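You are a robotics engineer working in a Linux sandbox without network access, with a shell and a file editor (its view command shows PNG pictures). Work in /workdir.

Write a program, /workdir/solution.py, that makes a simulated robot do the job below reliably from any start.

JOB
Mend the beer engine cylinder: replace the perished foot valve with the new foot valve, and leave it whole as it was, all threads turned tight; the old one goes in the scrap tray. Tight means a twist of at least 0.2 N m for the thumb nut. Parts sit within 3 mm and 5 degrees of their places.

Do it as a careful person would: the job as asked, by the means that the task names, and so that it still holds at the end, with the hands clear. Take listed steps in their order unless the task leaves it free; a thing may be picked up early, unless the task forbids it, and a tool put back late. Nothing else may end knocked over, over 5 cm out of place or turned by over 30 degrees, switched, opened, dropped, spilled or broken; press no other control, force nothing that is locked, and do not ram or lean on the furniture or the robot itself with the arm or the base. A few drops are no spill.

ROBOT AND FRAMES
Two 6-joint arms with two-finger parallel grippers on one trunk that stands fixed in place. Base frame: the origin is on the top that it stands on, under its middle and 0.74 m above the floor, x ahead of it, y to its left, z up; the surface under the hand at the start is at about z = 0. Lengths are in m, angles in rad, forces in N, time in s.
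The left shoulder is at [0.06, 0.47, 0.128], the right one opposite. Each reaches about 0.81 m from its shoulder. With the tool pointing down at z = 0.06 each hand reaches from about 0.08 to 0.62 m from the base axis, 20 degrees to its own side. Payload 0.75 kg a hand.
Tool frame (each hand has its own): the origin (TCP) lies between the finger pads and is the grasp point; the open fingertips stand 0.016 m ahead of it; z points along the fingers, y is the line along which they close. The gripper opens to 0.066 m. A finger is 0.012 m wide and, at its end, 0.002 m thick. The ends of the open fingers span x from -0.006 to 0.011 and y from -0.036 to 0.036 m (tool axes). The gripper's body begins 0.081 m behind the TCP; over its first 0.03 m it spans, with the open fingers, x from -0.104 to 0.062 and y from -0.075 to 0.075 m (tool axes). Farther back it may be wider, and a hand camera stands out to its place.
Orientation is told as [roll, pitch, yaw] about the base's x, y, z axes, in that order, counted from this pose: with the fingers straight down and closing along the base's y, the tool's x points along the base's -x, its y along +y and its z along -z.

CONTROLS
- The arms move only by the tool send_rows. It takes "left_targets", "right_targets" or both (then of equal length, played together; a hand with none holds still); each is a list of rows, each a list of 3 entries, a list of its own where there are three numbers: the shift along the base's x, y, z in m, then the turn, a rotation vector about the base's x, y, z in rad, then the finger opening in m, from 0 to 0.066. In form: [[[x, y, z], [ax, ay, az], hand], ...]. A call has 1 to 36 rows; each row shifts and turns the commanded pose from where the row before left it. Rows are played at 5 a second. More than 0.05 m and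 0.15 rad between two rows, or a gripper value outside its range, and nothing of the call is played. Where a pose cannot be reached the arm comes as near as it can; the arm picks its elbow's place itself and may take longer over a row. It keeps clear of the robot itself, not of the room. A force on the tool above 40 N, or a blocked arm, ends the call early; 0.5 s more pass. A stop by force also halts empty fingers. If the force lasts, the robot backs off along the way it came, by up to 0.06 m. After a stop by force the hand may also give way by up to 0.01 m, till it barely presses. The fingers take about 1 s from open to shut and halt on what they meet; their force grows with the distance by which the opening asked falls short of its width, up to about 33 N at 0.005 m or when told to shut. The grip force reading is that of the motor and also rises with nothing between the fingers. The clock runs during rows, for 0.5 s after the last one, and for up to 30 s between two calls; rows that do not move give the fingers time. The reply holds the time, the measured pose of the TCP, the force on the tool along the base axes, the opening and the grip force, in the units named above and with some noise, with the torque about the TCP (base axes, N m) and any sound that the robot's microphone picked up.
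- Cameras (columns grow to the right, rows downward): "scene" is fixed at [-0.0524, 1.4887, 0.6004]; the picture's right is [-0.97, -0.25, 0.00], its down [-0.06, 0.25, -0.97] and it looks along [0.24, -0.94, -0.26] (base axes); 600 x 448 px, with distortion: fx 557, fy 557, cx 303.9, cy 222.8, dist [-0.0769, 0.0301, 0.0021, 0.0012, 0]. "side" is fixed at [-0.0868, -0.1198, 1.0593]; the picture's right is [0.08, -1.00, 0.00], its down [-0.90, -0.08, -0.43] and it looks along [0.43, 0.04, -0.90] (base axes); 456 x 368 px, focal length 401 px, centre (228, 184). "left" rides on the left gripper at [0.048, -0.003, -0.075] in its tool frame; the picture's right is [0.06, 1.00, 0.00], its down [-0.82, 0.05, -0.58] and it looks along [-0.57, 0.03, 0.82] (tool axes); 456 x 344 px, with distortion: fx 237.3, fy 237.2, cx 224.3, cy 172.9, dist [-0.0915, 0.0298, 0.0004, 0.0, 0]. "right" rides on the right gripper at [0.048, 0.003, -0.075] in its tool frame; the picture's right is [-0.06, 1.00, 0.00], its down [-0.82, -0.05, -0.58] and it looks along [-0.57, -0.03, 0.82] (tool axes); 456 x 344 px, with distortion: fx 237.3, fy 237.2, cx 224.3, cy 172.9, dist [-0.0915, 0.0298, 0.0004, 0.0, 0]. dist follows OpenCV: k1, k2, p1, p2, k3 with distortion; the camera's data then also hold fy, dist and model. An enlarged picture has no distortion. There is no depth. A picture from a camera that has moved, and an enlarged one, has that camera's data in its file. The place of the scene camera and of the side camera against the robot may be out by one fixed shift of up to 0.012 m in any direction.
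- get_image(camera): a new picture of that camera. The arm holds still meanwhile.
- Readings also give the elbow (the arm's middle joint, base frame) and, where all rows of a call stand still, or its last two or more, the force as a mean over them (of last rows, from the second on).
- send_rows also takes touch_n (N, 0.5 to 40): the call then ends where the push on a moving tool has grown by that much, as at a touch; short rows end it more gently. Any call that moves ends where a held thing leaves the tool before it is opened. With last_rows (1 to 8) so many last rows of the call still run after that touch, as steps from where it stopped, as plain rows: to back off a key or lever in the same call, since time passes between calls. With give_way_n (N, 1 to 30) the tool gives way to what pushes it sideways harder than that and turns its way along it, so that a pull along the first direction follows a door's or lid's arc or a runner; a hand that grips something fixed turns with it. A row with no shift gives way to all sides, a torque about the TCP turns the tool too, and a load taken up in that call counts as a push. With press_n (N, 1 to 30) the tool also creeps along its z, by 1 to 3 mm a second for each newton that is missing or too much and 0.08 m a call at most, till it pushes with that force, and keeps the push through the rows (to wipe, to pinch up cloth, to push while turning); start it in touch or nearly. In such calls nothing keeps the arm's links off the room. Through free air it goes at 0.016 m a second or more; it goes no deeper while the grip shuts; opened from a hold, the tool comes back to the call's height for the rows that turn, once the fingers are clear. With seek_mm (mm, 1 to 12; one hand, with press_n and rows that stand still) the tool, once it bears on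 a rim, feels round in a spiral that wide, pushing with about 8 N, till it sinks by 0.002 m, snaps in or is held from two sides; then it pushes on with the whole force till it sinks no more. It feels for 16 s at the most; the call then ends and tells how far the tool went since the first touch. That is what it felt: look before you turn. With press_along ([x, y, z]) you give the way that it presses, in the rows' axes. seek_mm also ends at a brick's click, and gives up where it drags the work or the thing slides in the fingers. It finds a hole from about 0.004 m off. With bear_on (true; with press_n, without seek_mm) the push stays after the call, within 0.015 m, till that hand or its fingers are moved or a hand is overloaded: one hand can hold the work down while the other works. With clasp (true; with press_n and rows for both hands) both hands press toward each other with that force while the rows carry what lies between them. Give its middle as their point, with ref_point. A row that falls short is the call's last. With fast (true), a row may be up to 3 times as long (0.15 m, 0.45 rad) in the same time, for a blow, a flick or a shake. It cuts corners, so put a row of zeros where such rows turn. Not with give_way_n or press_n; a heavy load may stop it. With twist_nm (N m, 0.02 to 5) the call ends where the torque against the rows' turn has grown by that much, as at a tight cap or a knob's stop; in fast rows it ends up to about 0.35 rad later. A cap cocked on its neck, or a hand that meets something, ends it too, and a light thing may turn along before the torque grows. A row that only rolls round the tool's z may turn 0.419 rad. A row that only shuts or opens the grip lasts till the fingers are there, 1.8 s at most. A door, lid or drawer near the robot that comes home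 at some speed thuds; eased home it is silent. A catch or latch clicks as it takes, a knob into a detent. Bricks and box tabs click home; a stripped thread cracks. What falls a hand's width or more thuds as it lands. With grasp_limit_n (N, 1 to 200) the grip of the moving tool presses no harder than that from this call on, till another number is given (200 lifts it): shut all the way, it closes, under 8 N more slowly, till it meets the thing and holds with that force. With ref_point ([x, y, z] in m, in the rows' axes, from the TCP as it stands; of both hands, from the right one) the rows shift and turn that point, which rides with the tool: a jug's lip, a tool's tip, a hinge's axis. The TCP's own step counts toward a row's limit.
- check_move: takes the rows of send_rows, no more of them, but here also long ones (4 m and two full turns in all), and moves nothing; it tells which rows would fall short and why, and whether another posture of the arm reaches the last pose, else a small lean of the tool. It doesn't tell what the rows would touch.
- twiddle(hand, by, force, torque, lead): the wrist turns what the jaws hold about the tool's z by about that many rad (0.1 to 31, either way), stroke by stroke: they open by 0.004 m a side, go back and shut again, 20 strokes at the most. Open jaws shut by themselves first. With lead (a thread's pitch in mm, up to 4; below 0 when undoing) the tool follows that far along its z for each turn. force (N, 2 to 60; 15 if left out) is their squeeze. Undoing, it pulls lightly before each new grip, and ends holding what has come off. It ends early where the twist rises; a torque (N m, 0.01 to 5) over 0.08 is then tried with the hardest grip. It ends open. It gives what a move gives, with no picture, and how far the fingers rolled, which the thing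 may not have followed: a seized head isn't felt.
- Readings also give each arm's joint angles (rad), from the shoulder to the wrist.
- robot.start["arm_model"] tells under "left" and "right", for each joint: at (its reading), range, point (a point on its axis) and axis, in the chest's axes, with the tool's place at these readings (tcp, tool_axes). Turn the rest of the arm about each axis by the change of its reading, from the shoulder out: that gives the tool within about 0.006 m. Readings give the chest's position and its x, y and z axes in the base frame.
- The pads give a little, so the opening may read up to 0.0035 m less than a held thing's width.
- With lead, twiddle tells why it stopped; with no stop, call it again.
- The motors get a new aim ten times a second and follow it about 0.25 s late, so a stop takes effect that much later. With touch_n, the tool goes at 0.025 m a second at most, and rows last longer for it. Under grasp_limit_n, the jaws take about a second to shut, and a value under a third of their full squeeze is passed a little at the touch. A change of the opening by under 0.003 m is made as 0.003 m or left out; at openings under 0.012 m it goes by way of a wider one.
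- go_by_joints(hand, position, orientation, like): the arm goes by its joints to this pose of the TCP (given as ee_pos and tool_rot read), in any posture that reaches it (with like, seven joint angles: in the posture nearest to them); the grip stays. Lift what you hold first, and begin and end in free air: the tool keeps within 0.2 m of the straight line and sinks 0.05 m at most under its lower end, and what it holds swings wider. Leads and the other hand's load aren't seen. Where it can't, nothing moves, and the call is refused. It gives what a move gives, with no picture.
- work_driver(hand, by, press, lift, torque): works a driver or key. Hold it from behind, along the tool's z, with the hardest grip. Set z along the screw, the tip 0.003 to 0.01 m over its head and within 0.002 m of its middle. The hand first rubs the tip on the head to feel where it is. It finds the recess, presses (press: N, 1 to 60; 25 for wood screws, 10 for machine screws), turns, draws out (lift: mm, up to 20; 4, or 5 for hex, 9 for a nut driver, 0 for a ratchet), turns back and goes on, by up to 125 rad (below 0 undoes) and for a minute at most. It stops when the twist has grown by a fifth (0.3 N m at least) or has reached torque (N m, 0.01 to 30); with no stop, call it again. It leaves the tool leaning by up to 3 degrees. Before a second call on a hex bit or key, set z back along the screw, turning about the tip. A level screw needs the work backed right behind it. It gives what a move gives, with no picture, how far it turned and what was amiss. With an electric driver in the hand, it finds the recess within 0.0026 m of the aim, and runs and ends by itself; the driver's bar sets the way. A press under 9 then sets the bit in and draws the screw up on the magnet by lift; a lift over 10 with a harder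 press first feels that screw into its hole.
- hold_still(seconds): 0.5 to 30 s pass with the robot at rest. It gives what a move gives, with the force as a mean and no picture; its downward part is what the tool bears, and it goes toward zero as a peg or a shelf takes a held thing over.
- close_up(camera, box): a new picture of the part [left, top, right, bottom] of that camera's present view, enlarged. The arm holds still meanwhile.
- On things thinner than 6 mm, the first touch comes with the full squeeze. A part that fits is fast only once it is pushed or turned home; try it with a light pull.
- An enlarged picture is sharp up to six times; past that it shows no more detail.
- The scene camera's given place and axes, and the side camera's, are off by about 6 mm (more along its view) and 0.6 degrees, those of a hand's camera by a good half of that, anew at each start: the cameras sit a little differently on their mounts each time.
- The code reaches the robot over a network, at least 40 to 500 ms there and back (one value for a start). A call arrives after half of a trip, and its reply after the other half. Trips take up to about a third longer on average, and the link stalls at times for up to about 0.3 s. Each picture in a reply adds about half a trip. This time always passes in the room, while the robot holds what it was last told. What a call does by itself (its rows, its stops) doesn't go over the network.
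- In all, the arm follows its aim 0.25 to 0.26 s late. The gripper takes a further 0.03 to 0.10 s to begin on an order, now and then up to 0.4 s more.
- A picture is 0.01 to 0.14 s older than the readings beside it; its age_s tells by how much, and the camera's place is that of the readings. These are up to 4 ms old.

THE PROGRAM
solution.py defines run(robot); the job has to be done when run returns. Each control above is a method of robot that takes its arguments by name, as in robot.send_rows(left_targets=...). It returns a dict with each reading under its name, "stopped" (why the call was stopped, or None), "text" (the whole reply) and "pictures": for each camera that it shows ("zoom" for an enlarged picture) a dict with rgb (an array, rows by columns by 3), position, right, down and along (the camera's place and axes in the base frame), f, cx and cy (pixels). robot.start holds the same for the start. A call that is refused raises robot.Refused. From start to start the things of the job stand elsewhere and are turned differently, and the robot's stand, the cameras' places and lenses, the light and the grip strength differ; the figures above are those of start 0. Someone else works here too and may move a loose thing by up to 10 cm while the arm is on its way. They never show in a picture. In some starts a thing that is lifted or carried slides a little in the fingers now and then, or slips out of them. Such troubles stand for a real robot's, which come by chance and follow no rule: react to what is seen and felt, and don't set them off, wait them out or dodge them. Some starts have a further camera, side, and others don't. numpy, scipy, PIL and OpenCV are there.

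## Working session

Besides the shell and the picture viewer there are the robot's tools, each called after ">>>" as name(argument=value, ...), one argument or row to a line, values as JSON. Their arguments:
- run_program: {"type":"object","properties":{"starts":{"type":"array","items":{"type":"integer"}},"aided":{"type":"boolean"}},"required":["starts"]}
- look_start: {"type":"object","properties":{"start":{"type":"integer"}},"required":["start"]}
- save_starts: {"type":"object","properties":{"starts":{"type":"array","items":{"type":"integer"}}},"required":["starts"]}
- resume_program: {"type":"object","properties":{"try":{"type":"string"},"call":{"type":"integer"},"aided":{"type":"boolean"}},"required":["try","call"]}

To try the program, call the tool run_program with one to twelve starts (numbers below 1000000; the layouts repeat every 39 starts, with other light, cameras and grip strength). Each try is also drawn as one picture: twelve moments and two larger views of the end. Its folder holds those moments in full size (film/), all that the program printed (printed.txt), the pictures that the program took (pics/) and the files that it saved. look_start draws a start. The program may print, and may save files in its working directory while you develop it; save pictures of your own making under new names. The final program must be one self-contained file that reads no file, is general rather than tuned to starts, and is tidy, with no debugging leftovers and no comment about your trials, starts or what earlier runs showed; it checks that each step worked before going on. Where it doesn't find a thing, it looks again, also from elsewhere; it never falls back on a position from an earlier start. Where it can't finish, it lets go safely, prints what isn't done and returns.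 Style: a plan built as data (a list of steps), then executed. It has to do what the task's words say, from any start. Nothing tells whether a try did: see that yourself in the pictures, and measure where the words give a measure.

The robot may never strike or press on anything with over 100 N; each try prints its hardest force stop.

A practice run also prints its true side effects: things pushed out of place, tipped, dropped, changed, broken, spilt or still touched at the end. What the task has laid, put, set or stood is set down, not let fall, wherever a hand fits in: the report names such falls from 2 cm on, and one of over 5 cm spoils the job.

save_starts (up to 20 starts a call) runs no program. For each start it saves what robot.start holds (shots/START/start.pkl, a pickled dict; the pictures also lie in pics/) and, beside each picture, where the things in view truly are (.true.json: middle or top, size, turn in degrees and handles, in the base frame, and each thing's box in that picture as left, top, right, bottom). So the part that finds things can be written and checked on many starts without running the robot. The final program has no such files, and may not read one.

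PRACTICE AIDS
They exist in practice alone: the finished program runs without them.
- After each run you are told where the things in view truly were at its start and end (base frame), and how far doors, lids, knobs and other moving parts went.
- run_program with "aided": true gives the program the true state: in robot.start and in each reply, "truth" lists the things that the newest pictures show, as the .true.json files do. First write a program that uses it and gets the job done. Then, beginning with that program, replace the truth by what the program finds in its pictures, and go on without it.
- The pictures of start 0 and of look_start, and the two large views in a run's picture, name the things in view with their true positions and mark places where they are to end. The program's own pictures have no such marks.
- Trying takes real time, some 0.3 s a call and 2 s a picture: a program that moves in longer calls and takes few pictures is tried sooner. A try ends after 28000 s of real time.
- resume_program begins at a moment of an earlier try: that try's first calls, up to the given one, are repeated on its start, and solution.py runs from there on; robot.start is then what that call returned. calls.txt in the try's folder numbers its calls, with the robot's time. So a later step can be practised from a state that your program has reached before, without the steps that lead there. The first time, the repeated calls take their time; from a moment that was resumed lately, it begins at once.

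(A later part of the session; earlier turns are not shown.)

```bash
cd /workdir; ls; wc -l src/*.py; cat tmp/mk.sh; cat tmp/final.sh; ls runs | tail -20
```

```text
__pycache__
old
pics
runs
shots
solution.py
src
start0
tmp
  267 src/a_geom.py
  221 src/b_view.py
  199 src/c_parts.py
  335 src/d_arm.py
  114 src/e_bench.py
  143 src/f_hand.py
  227 src/g_sight.py
  430 src/h_work.py
   52 src/i_plan.py
 1988 total
# dev build: sh tmp/mk.sh 'python lines appended'
( cat src/*.py | grep -v '#F$'; cat tmp/dev.py; echo "$1"; [ -n "$2" ] && cat $2 ) > solution.py; python3 -m py_compile solution.py
cat src/*.py | grep -v '#D$' | sed 's/  #F$//' > solution.py; python3 -m py_compile solution.py
033_start26
033_start27
033_start28
033_start29
034_start22
034_start27
034_start29
034_start31
034_start32
034_start33
034_start34
034_start35
035_start10
035_start36
035_start37
035_start6
036_start0
036_start37
036_start38
036_start6
```

```bash
cd /workdir; cat src/a_geom.py src/b_view.py src/c_parts.py
```

```text
"""Replaces the foot valve of a beer engine cylinder, with the left arm and the camera on its hand."""

from copy import copy
from dataclasses import dataclass
from functools import cached_property, lru_cache
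from itertools import product

import cv2
import numpy as np
from scipy.spatial import ConvexHull
from scipy.spatial.transform import Rotation


class Trouble(Exception):
    """A step did not work."""


# ---------------------------------------------------------------- poses

UP = np.array([0.0, 0.0, 1.0])
TOOL_DOWN = np.diag([-1.0, 1.0, -1.0])
DEG = np.pi / 180


def rot(vector):
    return Rotation.from_rotvec(vector).as_matrix()


def rotvec(matrix):
    return Rotation.from_matrix(matrix[:3, :3]).as_rotvec()


def pose(place=(0, 0, 0), axes=None):
    out = np.eye(4)
    out[:3, 3] = place
    if axes is not None:
        out[:3, :3] = axes
    return out


def inv(T):
    return pose(-T[:3, :3].T @ T[:3, 3], T[:3, :3].T)


def apply(T, points):
    return np.asarray(points) @ T[:3, :3].T + T[:3, 3]


def unit(v):
    return v / np.maximum(np.linalg.norm(v, axis=-1, keepdims=True), 1e-12)


def wrap(angle):
    return (angle + np.pi) % (2 * np.pi) - np.pi


def standing(x, y, z=0.0, yaw=0.0):
    return pose((x, y, z), rot(UP * yaw))


def spin(angle):
    return standing(0, 0, 0, angle)


def pitched(angle):
    return pose(axes=rot((0, angle, 0)))


def raised(T, height):
    return pose(UP * height) @ T


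def yaw_of(T):
    return np.arctan2(T[1, 0], T[0, 0])


def tilt_of(T):
    return np.arccos(np.clip(T[2, 2], -1, 1))


def nudged(T, step):
    """T shifted by step[:3] and turned by step[3:], both in its own axes."""
    return T @ pose(step[:3], rot(step[3:]))


def step_between(A, B):
    """The shift and turn in A's axes that take A to B."""
    D = inv(A) @ B
    return np.r_[D[:3, 3], rotvec(D)]


def gap_between(A, B):
    """The shift and turn in the outer axes that take A to B."""
    return np.r_[B[:3, 3] - A[:3, 3], rotvec(B[:3, :3] @ A[:3, :3].T)]


def adjoint(T):
    """Maps a small step in T's own axes to one in the outer axes."""
    R = T[:3, :3]
    return np.block([[R, np.cross(T[:3, 3], R.T).T], [np.zeros((3, 3)), R]])


def doubt(T, frame, shifts, turns):
    """The covariance, in T's axes, of shifts along and turns about the axes of another frame."""
    A = adjoint(inv(T) @ frame)
    return A @ np.diag(np.r_[shifts, turns] ** 2) @ A.T


def tool_axes(yaw, lean=(0.0, 0.0)):
    return rot((lean[0], lean[1], 0.0)) @ rot(UP * yaw) @ TOOL_DOWN


def tool_angles(T):
    """The yaw and lean for which tool_axes gives T's axes."""
    across = np.cross(-UP, T[:3, 2])
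    lean = unit(across) * np.arctan2(np.linalg.norm(across), -T[2, 2])
    return yaw_of(rot(-lean) @ T[:3, :3] @ TOOL_DOWN), lean[:2]


def between(A, B, turn, shares):
    """Tool poses on the straight way from A to B; of the ways to turn, the one nearest to turn is taken."""
    (yaw0, lean0), (yaw1, lean1) = tool_angles(A), tool_angles(B)
    turn += wrap(yaw1 - yaw0 - turn)
    return [pose(A[:3, 3] + (B[:3, 3] - A[:3, 3]) * s, tool_axes(yaw0 + turn * s, lean0 + (lean1 - lean0) * s))
            for s in shares]


# ---------------------------------------------------------------- solids


def spaced(a, b, gap):
    return np.linspace(a, b, int(np.linalg.norm(np.subtract(b, a)) / gap) + 2)


def segment(a, b, gap):
    n = max(2, int(np.linalg.norm(b - a) / gap))
    return a + (b - a) * ((np.arange(n) + 0.5) / n)[:, None], np.tile(unit(b - a), (n, 1))


class Round:
    """A cylinder along z; drawn names what shows as edges: top, bottom, sides, and the bore's inner rim."""

    def __init__(self, radius, z0, z1, drawn="tbs", bore=0.0, at=(0.0, 0.0)):
        self.radius, self.z0, self.z1, self.bore = radius, z0, z1, bore
        self.at, self.drawn = np.array(at, float), drawn

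    def ring(self, r, z, gap):
        a = np.linspace(0, 2 * np.pi, max(16, int(2 * np.pi * r / gap)), endpoint=False)
        c, s = np.cos(a), np.sin(a)
        return np.c_[self.at[0] + r * c, self.at[1] + r * s, 0 * a + z], np.c_[-s, c, 0 * a]

    def skin(self, gap):
        rings = [(self.radius, z) for z in spaced(self.z0, self.z1, gap)]
        rings += [(r, z) for r in spaced(self.bore, self.radius, gap) for z in (self.z0, self.z1)]
        return np.vstack([self.ring(r, z, gap)[0] for r, z in rings])

    def edges(self, eye, gap):
        rims = {"t": (self.radius, self.z1), "b": (self.radius, self.z0), "i": (self.bore, self.z1)}
        out = [self.ring(r, z, gap) for key, (r, z) in rims.items() if key in self.drawn]
        to_eye = eye[:2] - self.at
        if "s" in self.drawn and np.hypot(*to_eye) > 1.3 * self.radius:
            for side in (-1, 1):
                a = np.arctan2(to_eye[1], to_eye[0]) + side * np.arccos(self.radius / np.hypot(*to_eye))
                foot = self.at + self.radius * np.array([np.cos(a), np.sin(a)])
                out.append(segment(np.r_[foot, self.z0], np.r_[foot, self.z1], gap))
        return out

    def within(self, radius, start, ray):
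        o, d = start[:, :2] - self.at, ray[:, :2]
        a = np.maximum((d * d).sum(1), 1e-14)
        b = (o * d).sum(1) / a
        root = np.sqrt(np.maximum(b * b - ((o * o).sum(1) - radius ** 2) / a, 0))
        return -b - root, -b + root

    def blocks(self, start, ray, inset):
        dz = np.where(np.abs(ray[:, 2]) < 1e-9, 1e-9, ray[:, 2])
        ta, tb = (self.z0 + inset - start[:, 2]) / dz, (self.z1 - inset - start[:, 2]) / dz
        lo, hi = self.within(self.radius - inset, start, ray)
        lo = np.maximum(np.maximum(lo, np.minimum(ta, tb)), 0)
        hi = np.minimum(np.minimum(hi, np.maximum(ta, tb)), 1)
        hit = hi > lo + 1e-9
        if self.bore:
            a, b = self.within(self.bore + inset, start, ray)
            hit &= (a > lo) | (b < hi)
        return hit


class Convex:
    """The convex hull of some corners; lines are the pairs of corners that show as edges."""

    def __init__(self, corners, lines=()):
        self.corners, self.lines = np.array(corners, float), lines
        hull = ConvexHull(self.corners)
        self.faces, self.planes = hull.simplices, np.unique(hull.equations.round(7), axis=0)

    def skin(self, gap):
        return np.vstack([spaced(p, q, gap) for a, b, c in self.corners[self.faces]
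                          for p, q in spaced([a, a], [b, c], gap)])

    def edges(self, eye, gap):
        return [segment(self.corners[a], self.corners[b], gap) for a, b in self.lines]

    def blocks(self, start, ray, inset):
        height = start @ self.planes[:, :3].T + self.planes[:, 3] + inset
        rate = ray @ self.planes[:, :3].T
        rate = np.where(np.abs(rate) < 1e-12, 1e-12, rate)
        t = -height / rate
        return np.where(rate > 0, t, 1).min(1).clip(None, 1) > np.where(rate < 0, t, 0).max(1).clip(0, None)


class Silhouette(Convex):
    """A convex solid of which only the outline against its background shows."""

    def edges(self, eye, gap):
        middles = self.corners[np.array(self.lines)].mean(1)
        inner = self.blocks(np.tile(eye, (len(middles), 1)), 3 * (middles - eye), 1e-5)
        return [edge for edge, skip in zip(super().edges(eye, gap), inner) if not skip]


class Placed:
    """A solid at a pose, which may also squash it."""

    def __init__(self, solid, T):
        self.solid, self.T, self.back = solid, T, np.linalg.inv(T)

    def skin(self, gap):
        return apply(self.T, self.solid.skin(gap))

    def edges(self, eye, gap):
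        return [(apply(self.T, points), tangents @ self.T[:3, :3].T)
                for points, tangents in self.solid.edges(apply(self.back, eye), gap)]

    def blocks(self, start, ray, inset):
        return self.solid.blocks(apply(self.back, start), ray @ self.back[:3, :3].T, inset)


def block(half_x, half_y, z0, z1, drawn="tbs", at=(0.0, 0.0)):
    corners = [(at[0] + sx * half_x, at[1] + sy * half_y, z)
               for z in (z0, z1) for sx, sy in ((1, 1), (-1, 1), (-1, -1), (1, -1))]
    lines = {"b": [(i, (i + 1) % 4) for i in range(4)], "t": [(4 + i, 4 + (i + 1) % 4) for i in range(4)],
             "s": [(i, i + 4) for i in range(4)]}
    return Convex(corners, [line for key in drawn for line in lines[key]])


def hole(radius, z, at=(0.0, 0.0)):
    return Round(radius, z - 0.0001, z, "t", at=at)


def skin(solids, gap):
    """Points all over some solids, about gap apart."""
    points = np.vstack([solid.skin(gap) for solid in solids])
    points = points[np.argsort(-np.linalg.norm(points - points.mean(0), axis=1))]
    return points[np.unique(np.round(points / (0.7 * gap)), axis=0, return_index=True)[1]]


def hidden(points, eye, bodies, inset=0.00012):
    """Which points lie behind one of the bodies, each a list of solids with its pose."""
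    out = np.zeros(len(points), bool)
    for solids, T in bodies:
        back = inv(T)
        start = apply(back, points)
        ray = apply(back, eye) - start
        for solid in solids:
            out |= solid.blocks(start, ray, inset)
    return out


# ---------------------------------------------------------------- pictures


class View:
    """A picture with its lens; places are given in the camera's own axes."""

    def __init__(self, picture):
        self.rgb = np.asarray(picture["rgb"])
        self.height, self.width = self.rgb.shape[:2]
        self.f = np.array([picture["f"], picture.get("fy", picture["f"])], float)
        self.centre = np.array([picture["cx"], picture["cy"]], float)
        self.dist = np.array(picture.get("dist", np.zeros(5)), float)
        axes = np.array([picture["right"], picture["down"], picture["along"]]).T
        self.told = pose(picture["position"], Rotation.from_matrix(axes).as_matrix())
        self.slopes = {}

    def project(self, points):
        points = np.atleast_2d(points)
        xy = points[..., :2] / np.maximum(points[..., 2:], 1e-3)
        if self.dist.any():
            k1, k2, p1, p2, k3 = self.dist
            x, y = np.clip(xy[..., 0], -3, 3), np.clip(xy[..., 1], -3, 3)
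            r = np.minimum(x * x + y * y, 2.5)
            gain = 1 + r * (k1 + r * (k2 + r * k3))
            xy = np.stack([x * gain + 2 * p1 * x * y + p2 * (r + 2 * x * x),
                           y * gain + p1 * (r + 2 * y * y) + 2 * p2 * x * y], -1)
        return xy * self.f + self.centre - 0.5

    def rays(self, pixels):
        xy = (np.atleast_2d(pixels) + 0.5 - self.centre) / self.f
        if self.dist.any():
            xy = cv2.undistortPoints(xy.reshape(-1, 1, 2).astype(float), np.eye(3), self.dist).reshape(-1, 2)
        return unit(np.c_[xy, np.ones(len(xy))])

    def inside(self, pixels, margin=1):
        return ((pixels >= margin) & (pixels <= (self.width - 1 - margin, self.height - 1 - margin))).all(-1)

    @cached_property
    def tint(self):
        """Each pixel's red and blue against its green, as logarithms, which light and shade leave much the same."""
        level = np.log(cv2.GaussianBlur(self.rgb.astype(np.float32), (0, 0), 1.0) + 6)
        return level[..., ::2] - level[..., 1:2]

    def slope(self, blur):
        """The change of each colour along the columns and the rows, against its brightness nearby."""
        if blur not in self.slopes:
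            smooth = cv2.GaussianBlur(self.rgb.astype(np.float32), (0, 0), blur)
            size = 2 * int(2 + 2 * blur) + 1
            level = cv2.blur(cv2.dilate(smooth, np.ones((size, size))), (5, 5)) + 14
            self.slopes[blur] = np.dstack([cv2.Sobel(smooth, cv2.CV_32F, dx, 1 - dx) / level * (blur / 6)
                                           for dx in (1, 0)])
        return self.slopes[blur]

    def contrast(self, pixels, normals, blur):
        """How strong an edge runs through each pixel, across its normal; edges that run otherwise count less."""
        gx, gy = (sample(self.slope(blur)[..., k:k + 3], pixels) for k in (0, 3))
        nx, ny = normals[..., 0, None], normals[..., 1, None]
        across, along = ((gx * nx + gy * ny) ** 2).sum(-1), ((gy * nx - gx * ny) ** 2).sum(-1)
        return np.sqrt(across) * (across / (across + along + 1e-12)) ** 2

    def likeness(self, wood, tint):
        """How much each pixel has this tint over the wood's; with no tint, how little it looks like bare wood."""
        if tint is not None:
            return np.exp(-((self.tint - wood - tint) ** 2).sum(-1) / (0.33 * np.hypot(*tint)) ** 2).astype(np.float32)
        odd = np.maximum(np.linalg.norm(self.tint - wood, axis=-1) / 0.17, np.linalg.norm(self.slope(1.0), axis=-1) / 0.13)
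        return (odd ** 4 / (1 + odd ** 4)).astype(np.float32)

    def tinted(self, wood, tint):
        """A coarse picture of how far each pixel has gone from the wood's tint to this one."""
        level = np.clip((self.tint - wood) @ tint / np.dot(tint, tint), 0.15, 0.6)
        view = copy(self)
        view.rgb = np.dstack([60 + 200 * cv2.resize(level, None, fx=0.375, fy=0.375, interpolation=cv2.INTER_AREA)] * 3)
        view.height, view.width = view.rgb.shape[:2]
        view.f, view.centre, view.slopes = self.f * 0.375, self.centre * 0.375, {}
        return view

    def covered(self, bodies):
        """Which pixels show one of the bodies."""
        u, v = np.meshgrid(np.arange(1, self.width, 3), np.arange(1, self.height, 3))
        mask = hidden(self.rays(np.c_[u.ravel(), v.ravel()]), np.zeros(3), bodies, -0.002).reshape(u.shape)
        return cv2.resize(mask.astype(np.float32), (self.width, self.height)) > 0


def sample(image, pixels):
    """An image's values at any array of pixels; zero outside it."""
    count, depth = pixels.size // 2, image.shape[2:]
    values = cv2.remap(image, np.resize(np.append(pixels, (0, 0)).astype(np.float32), (count // 512 + 1, 512, 2)), None, cv2.INTER_LINEAR)
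    return values.reshape(-1, *depth)[:count].reshape(*pixels.shape[:-1], *depth)


def outline(view, solids, T, others=(), gap_px=4.0):
    """The edge points of a thing at T that the camera can see, with their tangents, in the thing's axes."""
    eye = inv(T)[:3, 3]
    gap = gap_px * max(np.linalg.norm(eye), 0.05) / view.f[0]
    pieces = [piece for solid in solids for piece in solid.edges(eye, gap)]
    points, tangents = (np.vstack([piece[k] for piece in pieces]) for k in (0, 1))
    seen = apply(T, points)
    keep = (seen[:, 2] > 0.02) & view.inside(view.project(seen))
    keep &= np.linalg.norm(np.cross(unit(points - eye), tangents), axis=1) > np.arange(len(points)) * 0.618 % 1
    points, tangents, seen = points[keep], tangents[keep], seen[keep]
    keep = ~hidden(seen, np.zeros(3), [(solids, T), *others])
    return points[keep], tangents[keep]


def drawn(view, points, tangents, T):
    """Where edge points lie in the picture, and their normals there."""
    pixels = view.project(apply(T, points))
    along = unit(view.project(apply(T, points + 1e-4 * tangents)) - pixels)
    return pixels, along[:, ::-1] * (1, -1)


def leverage(view, points, normals, T):
    """Pixels that each edge point moves along its normal for a small step of the thing."""
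< truncated lines 381-396 >
...)
    found = merit[rows, best] > 0
    return np.where(found, shift, 0), clear[rows, best] * found


@dataclass
class Fit:
    """A thing's pose in the camera's axes and what the picture tells of it.

    Of its count edge points this share met an edge, and of those that run in the worst direction the least share.
    """

    T: np.ndarray
    info: np.ndarray
    share: float = 0.0
    least: float = 0.0
    count: int = 0


def refine(view, solids, T, prior, spread, others, reaches):
    """Pull a thing's edges onto the picture's; prior and its covariance spread hold what the picture leaves open."""
    stiff = np.linalg.inv(spread)
    for reach in reaches:
        points, tangents = outline(view, solids, T, others)
        if len(points) < 12:
            return Fit(T, np.zeros((6, 6)))
        pixels, normals = drawn(view, points, tangents, T)
        shift, clear = nearest_edges(view, pixels, normals, reach, 1.3 if reach > 3 else 0.8)
        J = leverage(view, points, normals, T)
        off, step = step_between(T, prior), np.zeros(6)
        worth = min(1.0, 60 / len(points)) / 0.5 ** 2
        for width in (reach * 0.7, reach * 0.45, reach * 0.33, reach * 0.33):
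            weight = clear * worth / (1 + ((shift - J @ step) / width) ** 2) ** 2
            info = J.T @ (J * weight[:, None])
            step = np.linalg.solve(info + stiff, J.T @ (weight * shift) + stiff @ off)
        T = nudged(T, step)
    met = clear * np.exp(-0.5 * ((shift - J @ step) / 0.8) ** 2)
    shares = np.linalg.eigvals(np.linalg.solve(normals.T @ normals + 0.1 * np.eye(2), (normals.T * met) @ normals))
    return Fit(T, info, met.mean(), shares.real.min(), len(points))


def slide(view, T, pixels, normals, reach, keep):
    """The best few turns of the camera, by up to reach pixels, that lay a thing's edges on the picture's."""
    grid = np.arange(-np.ceil(reach / 2), np.ceil(reach / 2) + 1) * 2
    shifts = np.stack(np.meshgrid(grid, grid), -1).reshape(-1, 2)
    strength = view.contrast(pixels[:, None] + shifts[None], normals[:, None], 2.0 if reach > 12 else 1.3)
    score = (strength ** 2 / (strength ** 2 + 0.05 ** 2)).mean(0).reshape(len(grid), -1).astype(np.float32)
    tops = np.flatnonzero(score >= cv2.dilate(score, np.ones((5, 5))))
    middle = pixels.mean(0)
    return [pose(axes=rot(np.cross(view.rays(middle)[0], view.rays(middle + shifts[k])[0]))) @ T
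            for k in tops[np.argsort(-score.ravel()[tops])][:keep]]


def locate(view, solids, T, spread, others=(), keep=3):
    """Fit a thing that is expected at T, within the covariance spread."""
    points, tangents = outline(view, solids, T, others, 7.0)
    if len(points) < 8:
        return Fit(T, np.zeros((6, 6)))
    pixels, normals = drawn(view, points, tangents, T)
    J = leverage(view, points, normals, T)
    leeway = np.sqrt(np.einsum("ij,jk,ik->i", J, spread, J).max())
    starts = [T] + (slide(view, T, pixels, normals, min(3 * leeway + 2, 70), keep) if leeway > 1.5 else [])
    reaches = (10, 8, 6, 4, 3, 2, 1.5) if leeway > 8 else (6, 4, 3, 2, 1.5, 1.5)
    fits = [refine(view, solids, start, T, spread, others, reaches) for start in starts]
    stiff = np.linalg.inv(spread)
    return max(fits, key=lambda fit: fit.share - 0.003 * step_between(T, fit.T) @ stiff @ step_between(T, fit.T))


def likely_poses(view, camera, mask, shown, kind, places, keep):
    """The few places and ways of resting for which a thing's marks best cover a patch of the mask, where it is shown."""
    patch, back, shown = kind.patch or kind.radius, inv(camera), shown.astype(np.float32)
    size = patch * view.f[0] / np.linalg.norm(camera[:3, 3] - places.mean(0))
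    mask = cv2.GaussianBlur(mask * shown, (0, 0), 1.2)
    merit = mask - (0.6 * cv2.GaussianBlur(mask, (0, 0), size) if kind.beside is None else 0)
    near = cv2.dilate(merit, np.ones((int(size) + 3,) * 2))
    places = places[sample(near, view.project(apply(back, places + UP * kind.marks[:, 2].mean()))) > 0.15]
    if not len(places):
        return []

    def mean_of(image, points, rest):
        sums = sample(np.dstack([image * shown, shown]), view.project(apply(back, places[:, None] + apply(rest, points))))
        return sums[..., 0].mean(1) / (0.15 + 0.85 * sums[..., 1].mean(1))

    scores = np.array([mean_of(merit, kind.marks, rest) - (0 if kind.beside is None else mean_of(mask, kind.beside, rest))
                       for rest in kind.rests])
    best, out = scores.max(0), []
    while len(out) < keep and best.max() > 0.06:
        k = best.argmax()
        out.append(pose(places[k]) @ kind.rests[scores[:, k].argmax()])
        best[np.linalg.norm(places - places[k], axis=1) < min(1.5 * patch, 0.04)] = 0
    return out


# ---------------------------------------------------------------- the things, each in its own axes with z from its foot

OPEN, TIP_Z, PADS = 0.066, 0.016, UP * 0.011
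ROD_Y, ROD_TOP, PITCH = 0.05, 0.177, 0.001
BLUE, RED, PAPER, BRASS = (-0.46, 0.83), (0.75, 0.15), (-0.15, 0.23), (0.08, -0.66)
TALL, UPRIGHT, MOST_LEAN = 0.09, 12 * DEG, 50 * DEG
ALL_ROUND = tuple(range(0, 360, 15))


@dataclass(eq=False)
class Kind:
    """What a thing looks like: its solids, its tint over the wood's, where that is and isn't, and how it may lie.

    One with an outline is fitted by the border of its tint. A fit has to meet this share of at least count edge points.
    """

    solids: list
    tint: tuple = None
    tinted: np.ndarray = None
    beside: np.ndarray = None
    patch: float = None
    outline: list = None
    yaws: tuple = (0,)
    tilts: tuple = (0,)
    share: float = 0.34
    count: int = 70

    @cached_property
    def skin(self):
        return skin(self.solids, 0.003)

    @cached_property
    def middle(self):
        return (self.skin.min(0) + self.skin.max(0)) / 2

    @cached_property
    def radius(self):
        return np.hypot(*(self.skin - self.middle)[:, :2].T).max()

    @cached_property
    def marks(self):
        points = skin(self.solids, self.radius / 5) if self.tinted is None else self.tinted
        return points[::len(points) // 60 + 1]

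    @property
    def tall(self):
        return 2 * self.middle[2] > TALL

    def depth(self, T):
        """How far the thing at T reaches down into the bench."""
        return -apply(T, self.skin)[:, 2].min()

    def resting(self, T):
        """T, shifted till the thing touches the bench with its middle over the origin."""
        return pose(np.r_[-apply(T, self.middle)[:2], self.depth(T)]) @ T

    @cached_property
    def rests(self):
        return [self.resting(spin(yaw * DEG) @ pitched(tilt * DEG)) for tilt in self.tilts
                for yaw in (ALL_ROUND[::2 - self.tall] if tilt % 180 else self.yaws)]


@dataclass(eq=False)
class Part(Kind):
    """A loose part of the cylinder.

    The fingertips take it tip above its foot, where it is width wide, with the tool at this yaw and lean and its axis
    aside from the tool's. It goes onto its seat at one of seat_spins; gates gives the heights of its foot at which it
    meets a close fit, and with what. Where it lies, it is taken at the height and width that girth gives.
    Set down at a tilt of up to sway, it rights itself.
    """

    tip: float = 0.0
    width: float = 0.0
    yaw: float = -90
    lean: float = 0.0
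    aside: float = 0.002
    spins: tuple = ALL_ROUND
    seat_spins: tuple = (0, 180)
    gates: dict = None
    girth: tuple = None
    sway: float = 0.0
    soft: bool = False

    def girth_at(self, T):
        return self.girth if tilt_of(T) > UPRIGHT else (self.tip + TIP_Z - PADS[2], self.width)

    def perches(self, seat):
        """Poses in which it may be caught at its seat: the upright ones, then the tilted ones."""
        upright = [raised(seat, height) for height in (0, 0.006, 0.012)]
        return upright, [upright[2] @ spin(yaw * DEG) @ pitched(tilt * DEG) @ spin(-yaw * DEG)
                         for tilt in (12, 30, 50) for yaw in ALL_ROUND[::2]]

    def rest_for(self, hold):
        """The most upright pose in which it can be set down from a hold."""
        toward = -hold[2, :3]
        slant = np.arccos(np.clip(toward[2], -1, 1))
        tilt = max(slant - MOST_LEAN, 0.0)
        if tilt > self.sway * DEG:
            tilt = min(self.tilts, key=lambda tilt: (abs(tilt * DEG - slant) > MOST_LEAN, tilt)) * DEG
        return self.resting(pose(axes=rot(unit(np.cross(toward, UP)) * tilt)))

    @cached_property
    def hold(self):
        """Its pose in the tool's axes when it is gripped."""
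        tool = pose(UP * self.tip, tool_axes(self.yaw * DEG)) @ pitched(-self.lean * DEG)
        return inv(tool @ pose((-self.aside, 0, -TIP_Z)))


def rim_of_leaflet(inset):
    """Points on the leaflet's face along its foot and its left edge, so far inside them."""
    corner, slope = np.array([-0.0965, 0.213 - inset, 0]), unit(np.array([0.1485, 0, 0.266]))
    return np.vstack([spaced(corner + slope * inset, corner + way, 0.015) for way in (slope * inset - (0, 0.3, 0), slope * 0.28)])


def tray_outline():
    rim = [(sx * x, sy * y) for sx, sy in ((1, 1), (-1, 1), (-1, -1), (1, -1))
           for x, y in ((0.0548, 0.036), (0.051, 0.0398))[::sx * sy]]
    return Silhouette([(x, y, z) for z in (0.001, 0.0255) for x, y in rim],
                      [(i + a, (i + step) % 8 + b) for i in range(8) for a, b, step in ((0, 0, 1), (8, 8, 1), (0, 8, 0))])


BASE = Kind([block(0.0447, 0.0778, 0, 0.008, "tb"), block(0.034, 0.063, 0.008, 0.034),
             Round(0.0329, 0.034, 0.0382, "t", bore=0.029), block(0.022, 0.008, 0.012, 0.03, "", (0.056, 0))]
            + [Round(0.003, 0.034, ROD_TOP - 0.001, "s", at=(0, y)) for y in (-ROD_Y, ROD_Y)]
            + [hole(0.0038, 0.0083, (x, y)) for x in (-0.0373, 0.0373) for y in (-0.0702, 0.0702)])
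VALVE = dict(solids=[Round(0.0035, 0, 0.016, "bs"), Round(0.014, 0.016, 0.021), Round(0.0065, 0.021, 0.033),
                     Round(0.0055, 0.033, 0.034, "t")],
             tinted=skin([Round(0.014, 0.016, 0.021, bore=0.007)], 0.003), tilts=(0, 57, 90, 122, 180),
             tip=0.024, width=0.013, yaw=-57, lean=2, seat_spins=(0, -66, 114, 180), gates={0.034: "base"},
             girth=(0.0185, 0.028), soft=True)
CAGE = Part([Round(0.028, 0, 0.0058, "tb"), Round(0.0242, 0.0058, 0.0107, "tb"), Round(0.0196, 0.0107, 0.0246),
             Round(0.018, 0.0246, 0.026, "t")],
            tilts=(0, 114, 180), tip=0.016, width=0.039, yaw=-57, lean=2, seat_spins=(0, -66, 114, 180),
            gates={0.052: "base", 0.038: "base"}, girth=(0.003, 0.056), sway=25)
BARREL = Part([Round(0.028, 0, 0.115, "tbsi", bore=0.025)], tilts=(0, 90),
              tip=0.086, width=0.056, gates={0.045: "cage"}, girth=(0.062, 0.056))
PISTON = Part([Round(0.0245, 0, 0.0076), Round(0.0245, 0.0076, 0.0164, "ts"), Round(0.0245, 0.0164, 0.0227, "ts"),
               Round(0.005, 0.0227, 0.1507, "s"), Round(0.0036, 0.1507, 0.152, "t")],
              tilts=(0, 95), tip=0.106, width=0.01, lean=5, gates={0.155: "barrel"}, girth=(0.04, 0.01))
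COVER = Part([Round(0.024, 0, 0.006, ""), block(0.029, 0.063, 0.006, 0.016),
              Round(0.0126, 0.016, 0.032, "tsi", bore=0.0058)]
             + [hole(0.0038, 0.016, (0, y)) for y in (-ROD_Y, ROD_Y)]
             + [Round(0.0047, 0.016, 0.02, "t", at=(x, 0)) for x in (-0.0206, 0.0206)],
             yaws=ALL_ROUND[:12], tip=0.007, width=0.058, spins=(0, 180),
             gates={0.212: "piston", 0.171: "base", 0.155: "base"}, girth=(0.011, 0.058))
NUT = Part([Round(0.007, 0, 0.004), hole(0.0045, 0), Round(0.0125, 0.004, 0.014, "tbsi", bore=0.0036)],
           tilts=(0, 90, 180), tip=0.0035, width=0.024, aside=0.0005, gates={ROD_TOP: "base"}, girth=(0.009, 0.024), sway=15)

KINDS = {
    "base": BASE, "old valve": Part(**VALVE), "new valve": Part(tint=BLUE, **VALVE), "cage": CAGE, "barrel": BARREL,
    "piston": PISTON, "cover": COVER, "left nut": NUT, "right nut": NUT,
    "tray": Kind([block(0.052, 0.037, 0, 0.004)] + [block(0.0015, 0.038, 0, 0.026, at=(x, 0)) for x in (-0.0535, 0.0535)]
                 + [block(0.053, 0.0015, 0, 0.026, at=(0, y)) for y in (-0.0385, 0.0385)],
                 RED, outline=[tray_outline()], yaws=ALL_ROUND[:12], share=0.38, count=32),
    "rack": Kind([block(0.02, 0.05, 0, 0.024)] + [hole(0.0043, 0.024, (0, y)) for y in (-0.025, 0.025)],
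                 beside=Round(0.075, 0, 0).ring(0.075, 0.01, 0.02)[0] * (0.7, 1, 1), yaws=ALL_ROUND[:12], share=0.38),
    "leaflet": Kind([Convex([(x, y, z) for y in (-0.213, 0.213) for x, z in ((-0.0965, 0), (0.052, 0.266), (0.0965, 0))],
                            [(0, 3), (3, 4), (1, 4)])],
                    PAPER, rim_of_leaflet(0.012), rim_of_leaflet(-0.012), yaws=range(-24, 25, 4), share=0.46, count=30),
    "arm's foot": Kind([Round(0.115, 0, 0.025), Round(0.07, 0.025, 0.1)]),
    "mast": Kind([Round(0.055, 0, 0.07), Round(0.025, 0.07, 0.6)]),
}
SEATS = {
    "old valve": standing(0, 0, 0.018), "new valve": standing(0, 0, 0.018), "cage": standing(0, 0, 0.034),
    "barrel": standing(0, 0, 0.04), "piston": standing(0, 0, 0.06), "cover": standing(0, 0, 0.149),
    "left nut": standing(0, ROD_Y, 0.165), "right nut": standing(0, -ROD_Y, 0.165),
}
OUTSIDE = ["barrel", "piston", "cover", "left nut", "right nut"]
CYLINDER = Kind(BASE.solids + [Placed(solid, SEATS[name]) for name in OUTSIDE for solid in KINDS[name].solids], BRASS,
                skin([Round(0.011, 0.175, 0.179, at=(0, y)) for y in (-ROD_Y, 0, ROD_Y)], 0.003),
                patch=0.011, yaws=range(-90, 90, 10))


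def wide_for(width):
    """The opening at which the fingers pass over a thing."""
    return min(max(width + 0.018, 0.04), OPEN)


def fingers(opening, margin=0.0):
    """Both fingers in the tool's axes; with a margin, a cover for all of them up to the gripper's body."""
    corners = np.array([(x, y, TIP_Z) for y in (-0.0001, 0.0016) for x in (0.0088, -0.0013)]
                       + [(x, y, -0.041) for y in (0.0053, 0.0267) for x in (0.0202, -0.0203)])
    if margin:
        corners = np.vstack([corners, [(x, y, z) for x in (-0.026, 0.024) for y in (0.005, 0.03) for z in (-0.05, -0.07)]])
        corners = corners + margin * np.c_[np.sign(corners[:, 0]), np.tile([-1, -1, 1, 1], 4), np.ones(16)]
    return [Convex((corners + (0, opening / 2, 0)) * (1, side, 1), [(0, 1), (0, 2), (1, 5), (2, 6)]) for side in (-1, 1)]


@lru_cache
def hand_points(opening):
    """Points all over the fingers, the gripper's body and its cameras, in the tool's axes."""
    plate = [(x, side * y, z) for x, y in ((0.015, 0.076), (-0.0235, 0.076), (-0.0362, 0.015), (0.02, 0.012))
             for side in (-1, 1) for z in (-0.081, -0.11)]
    return skin(fingers(opening, 0.0005) + [
        Convex(plate), block(0.0265, 0.058, -0.125, -0.097), block(0.037, 0.024, -0.15, -0.1, at=(-0.067, 0)),
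        block(0.02, 0.016, -0.1, -0.06, at=(0.044, 0)), Round(0.036, -0.225, -0.1)], 0.006)
```

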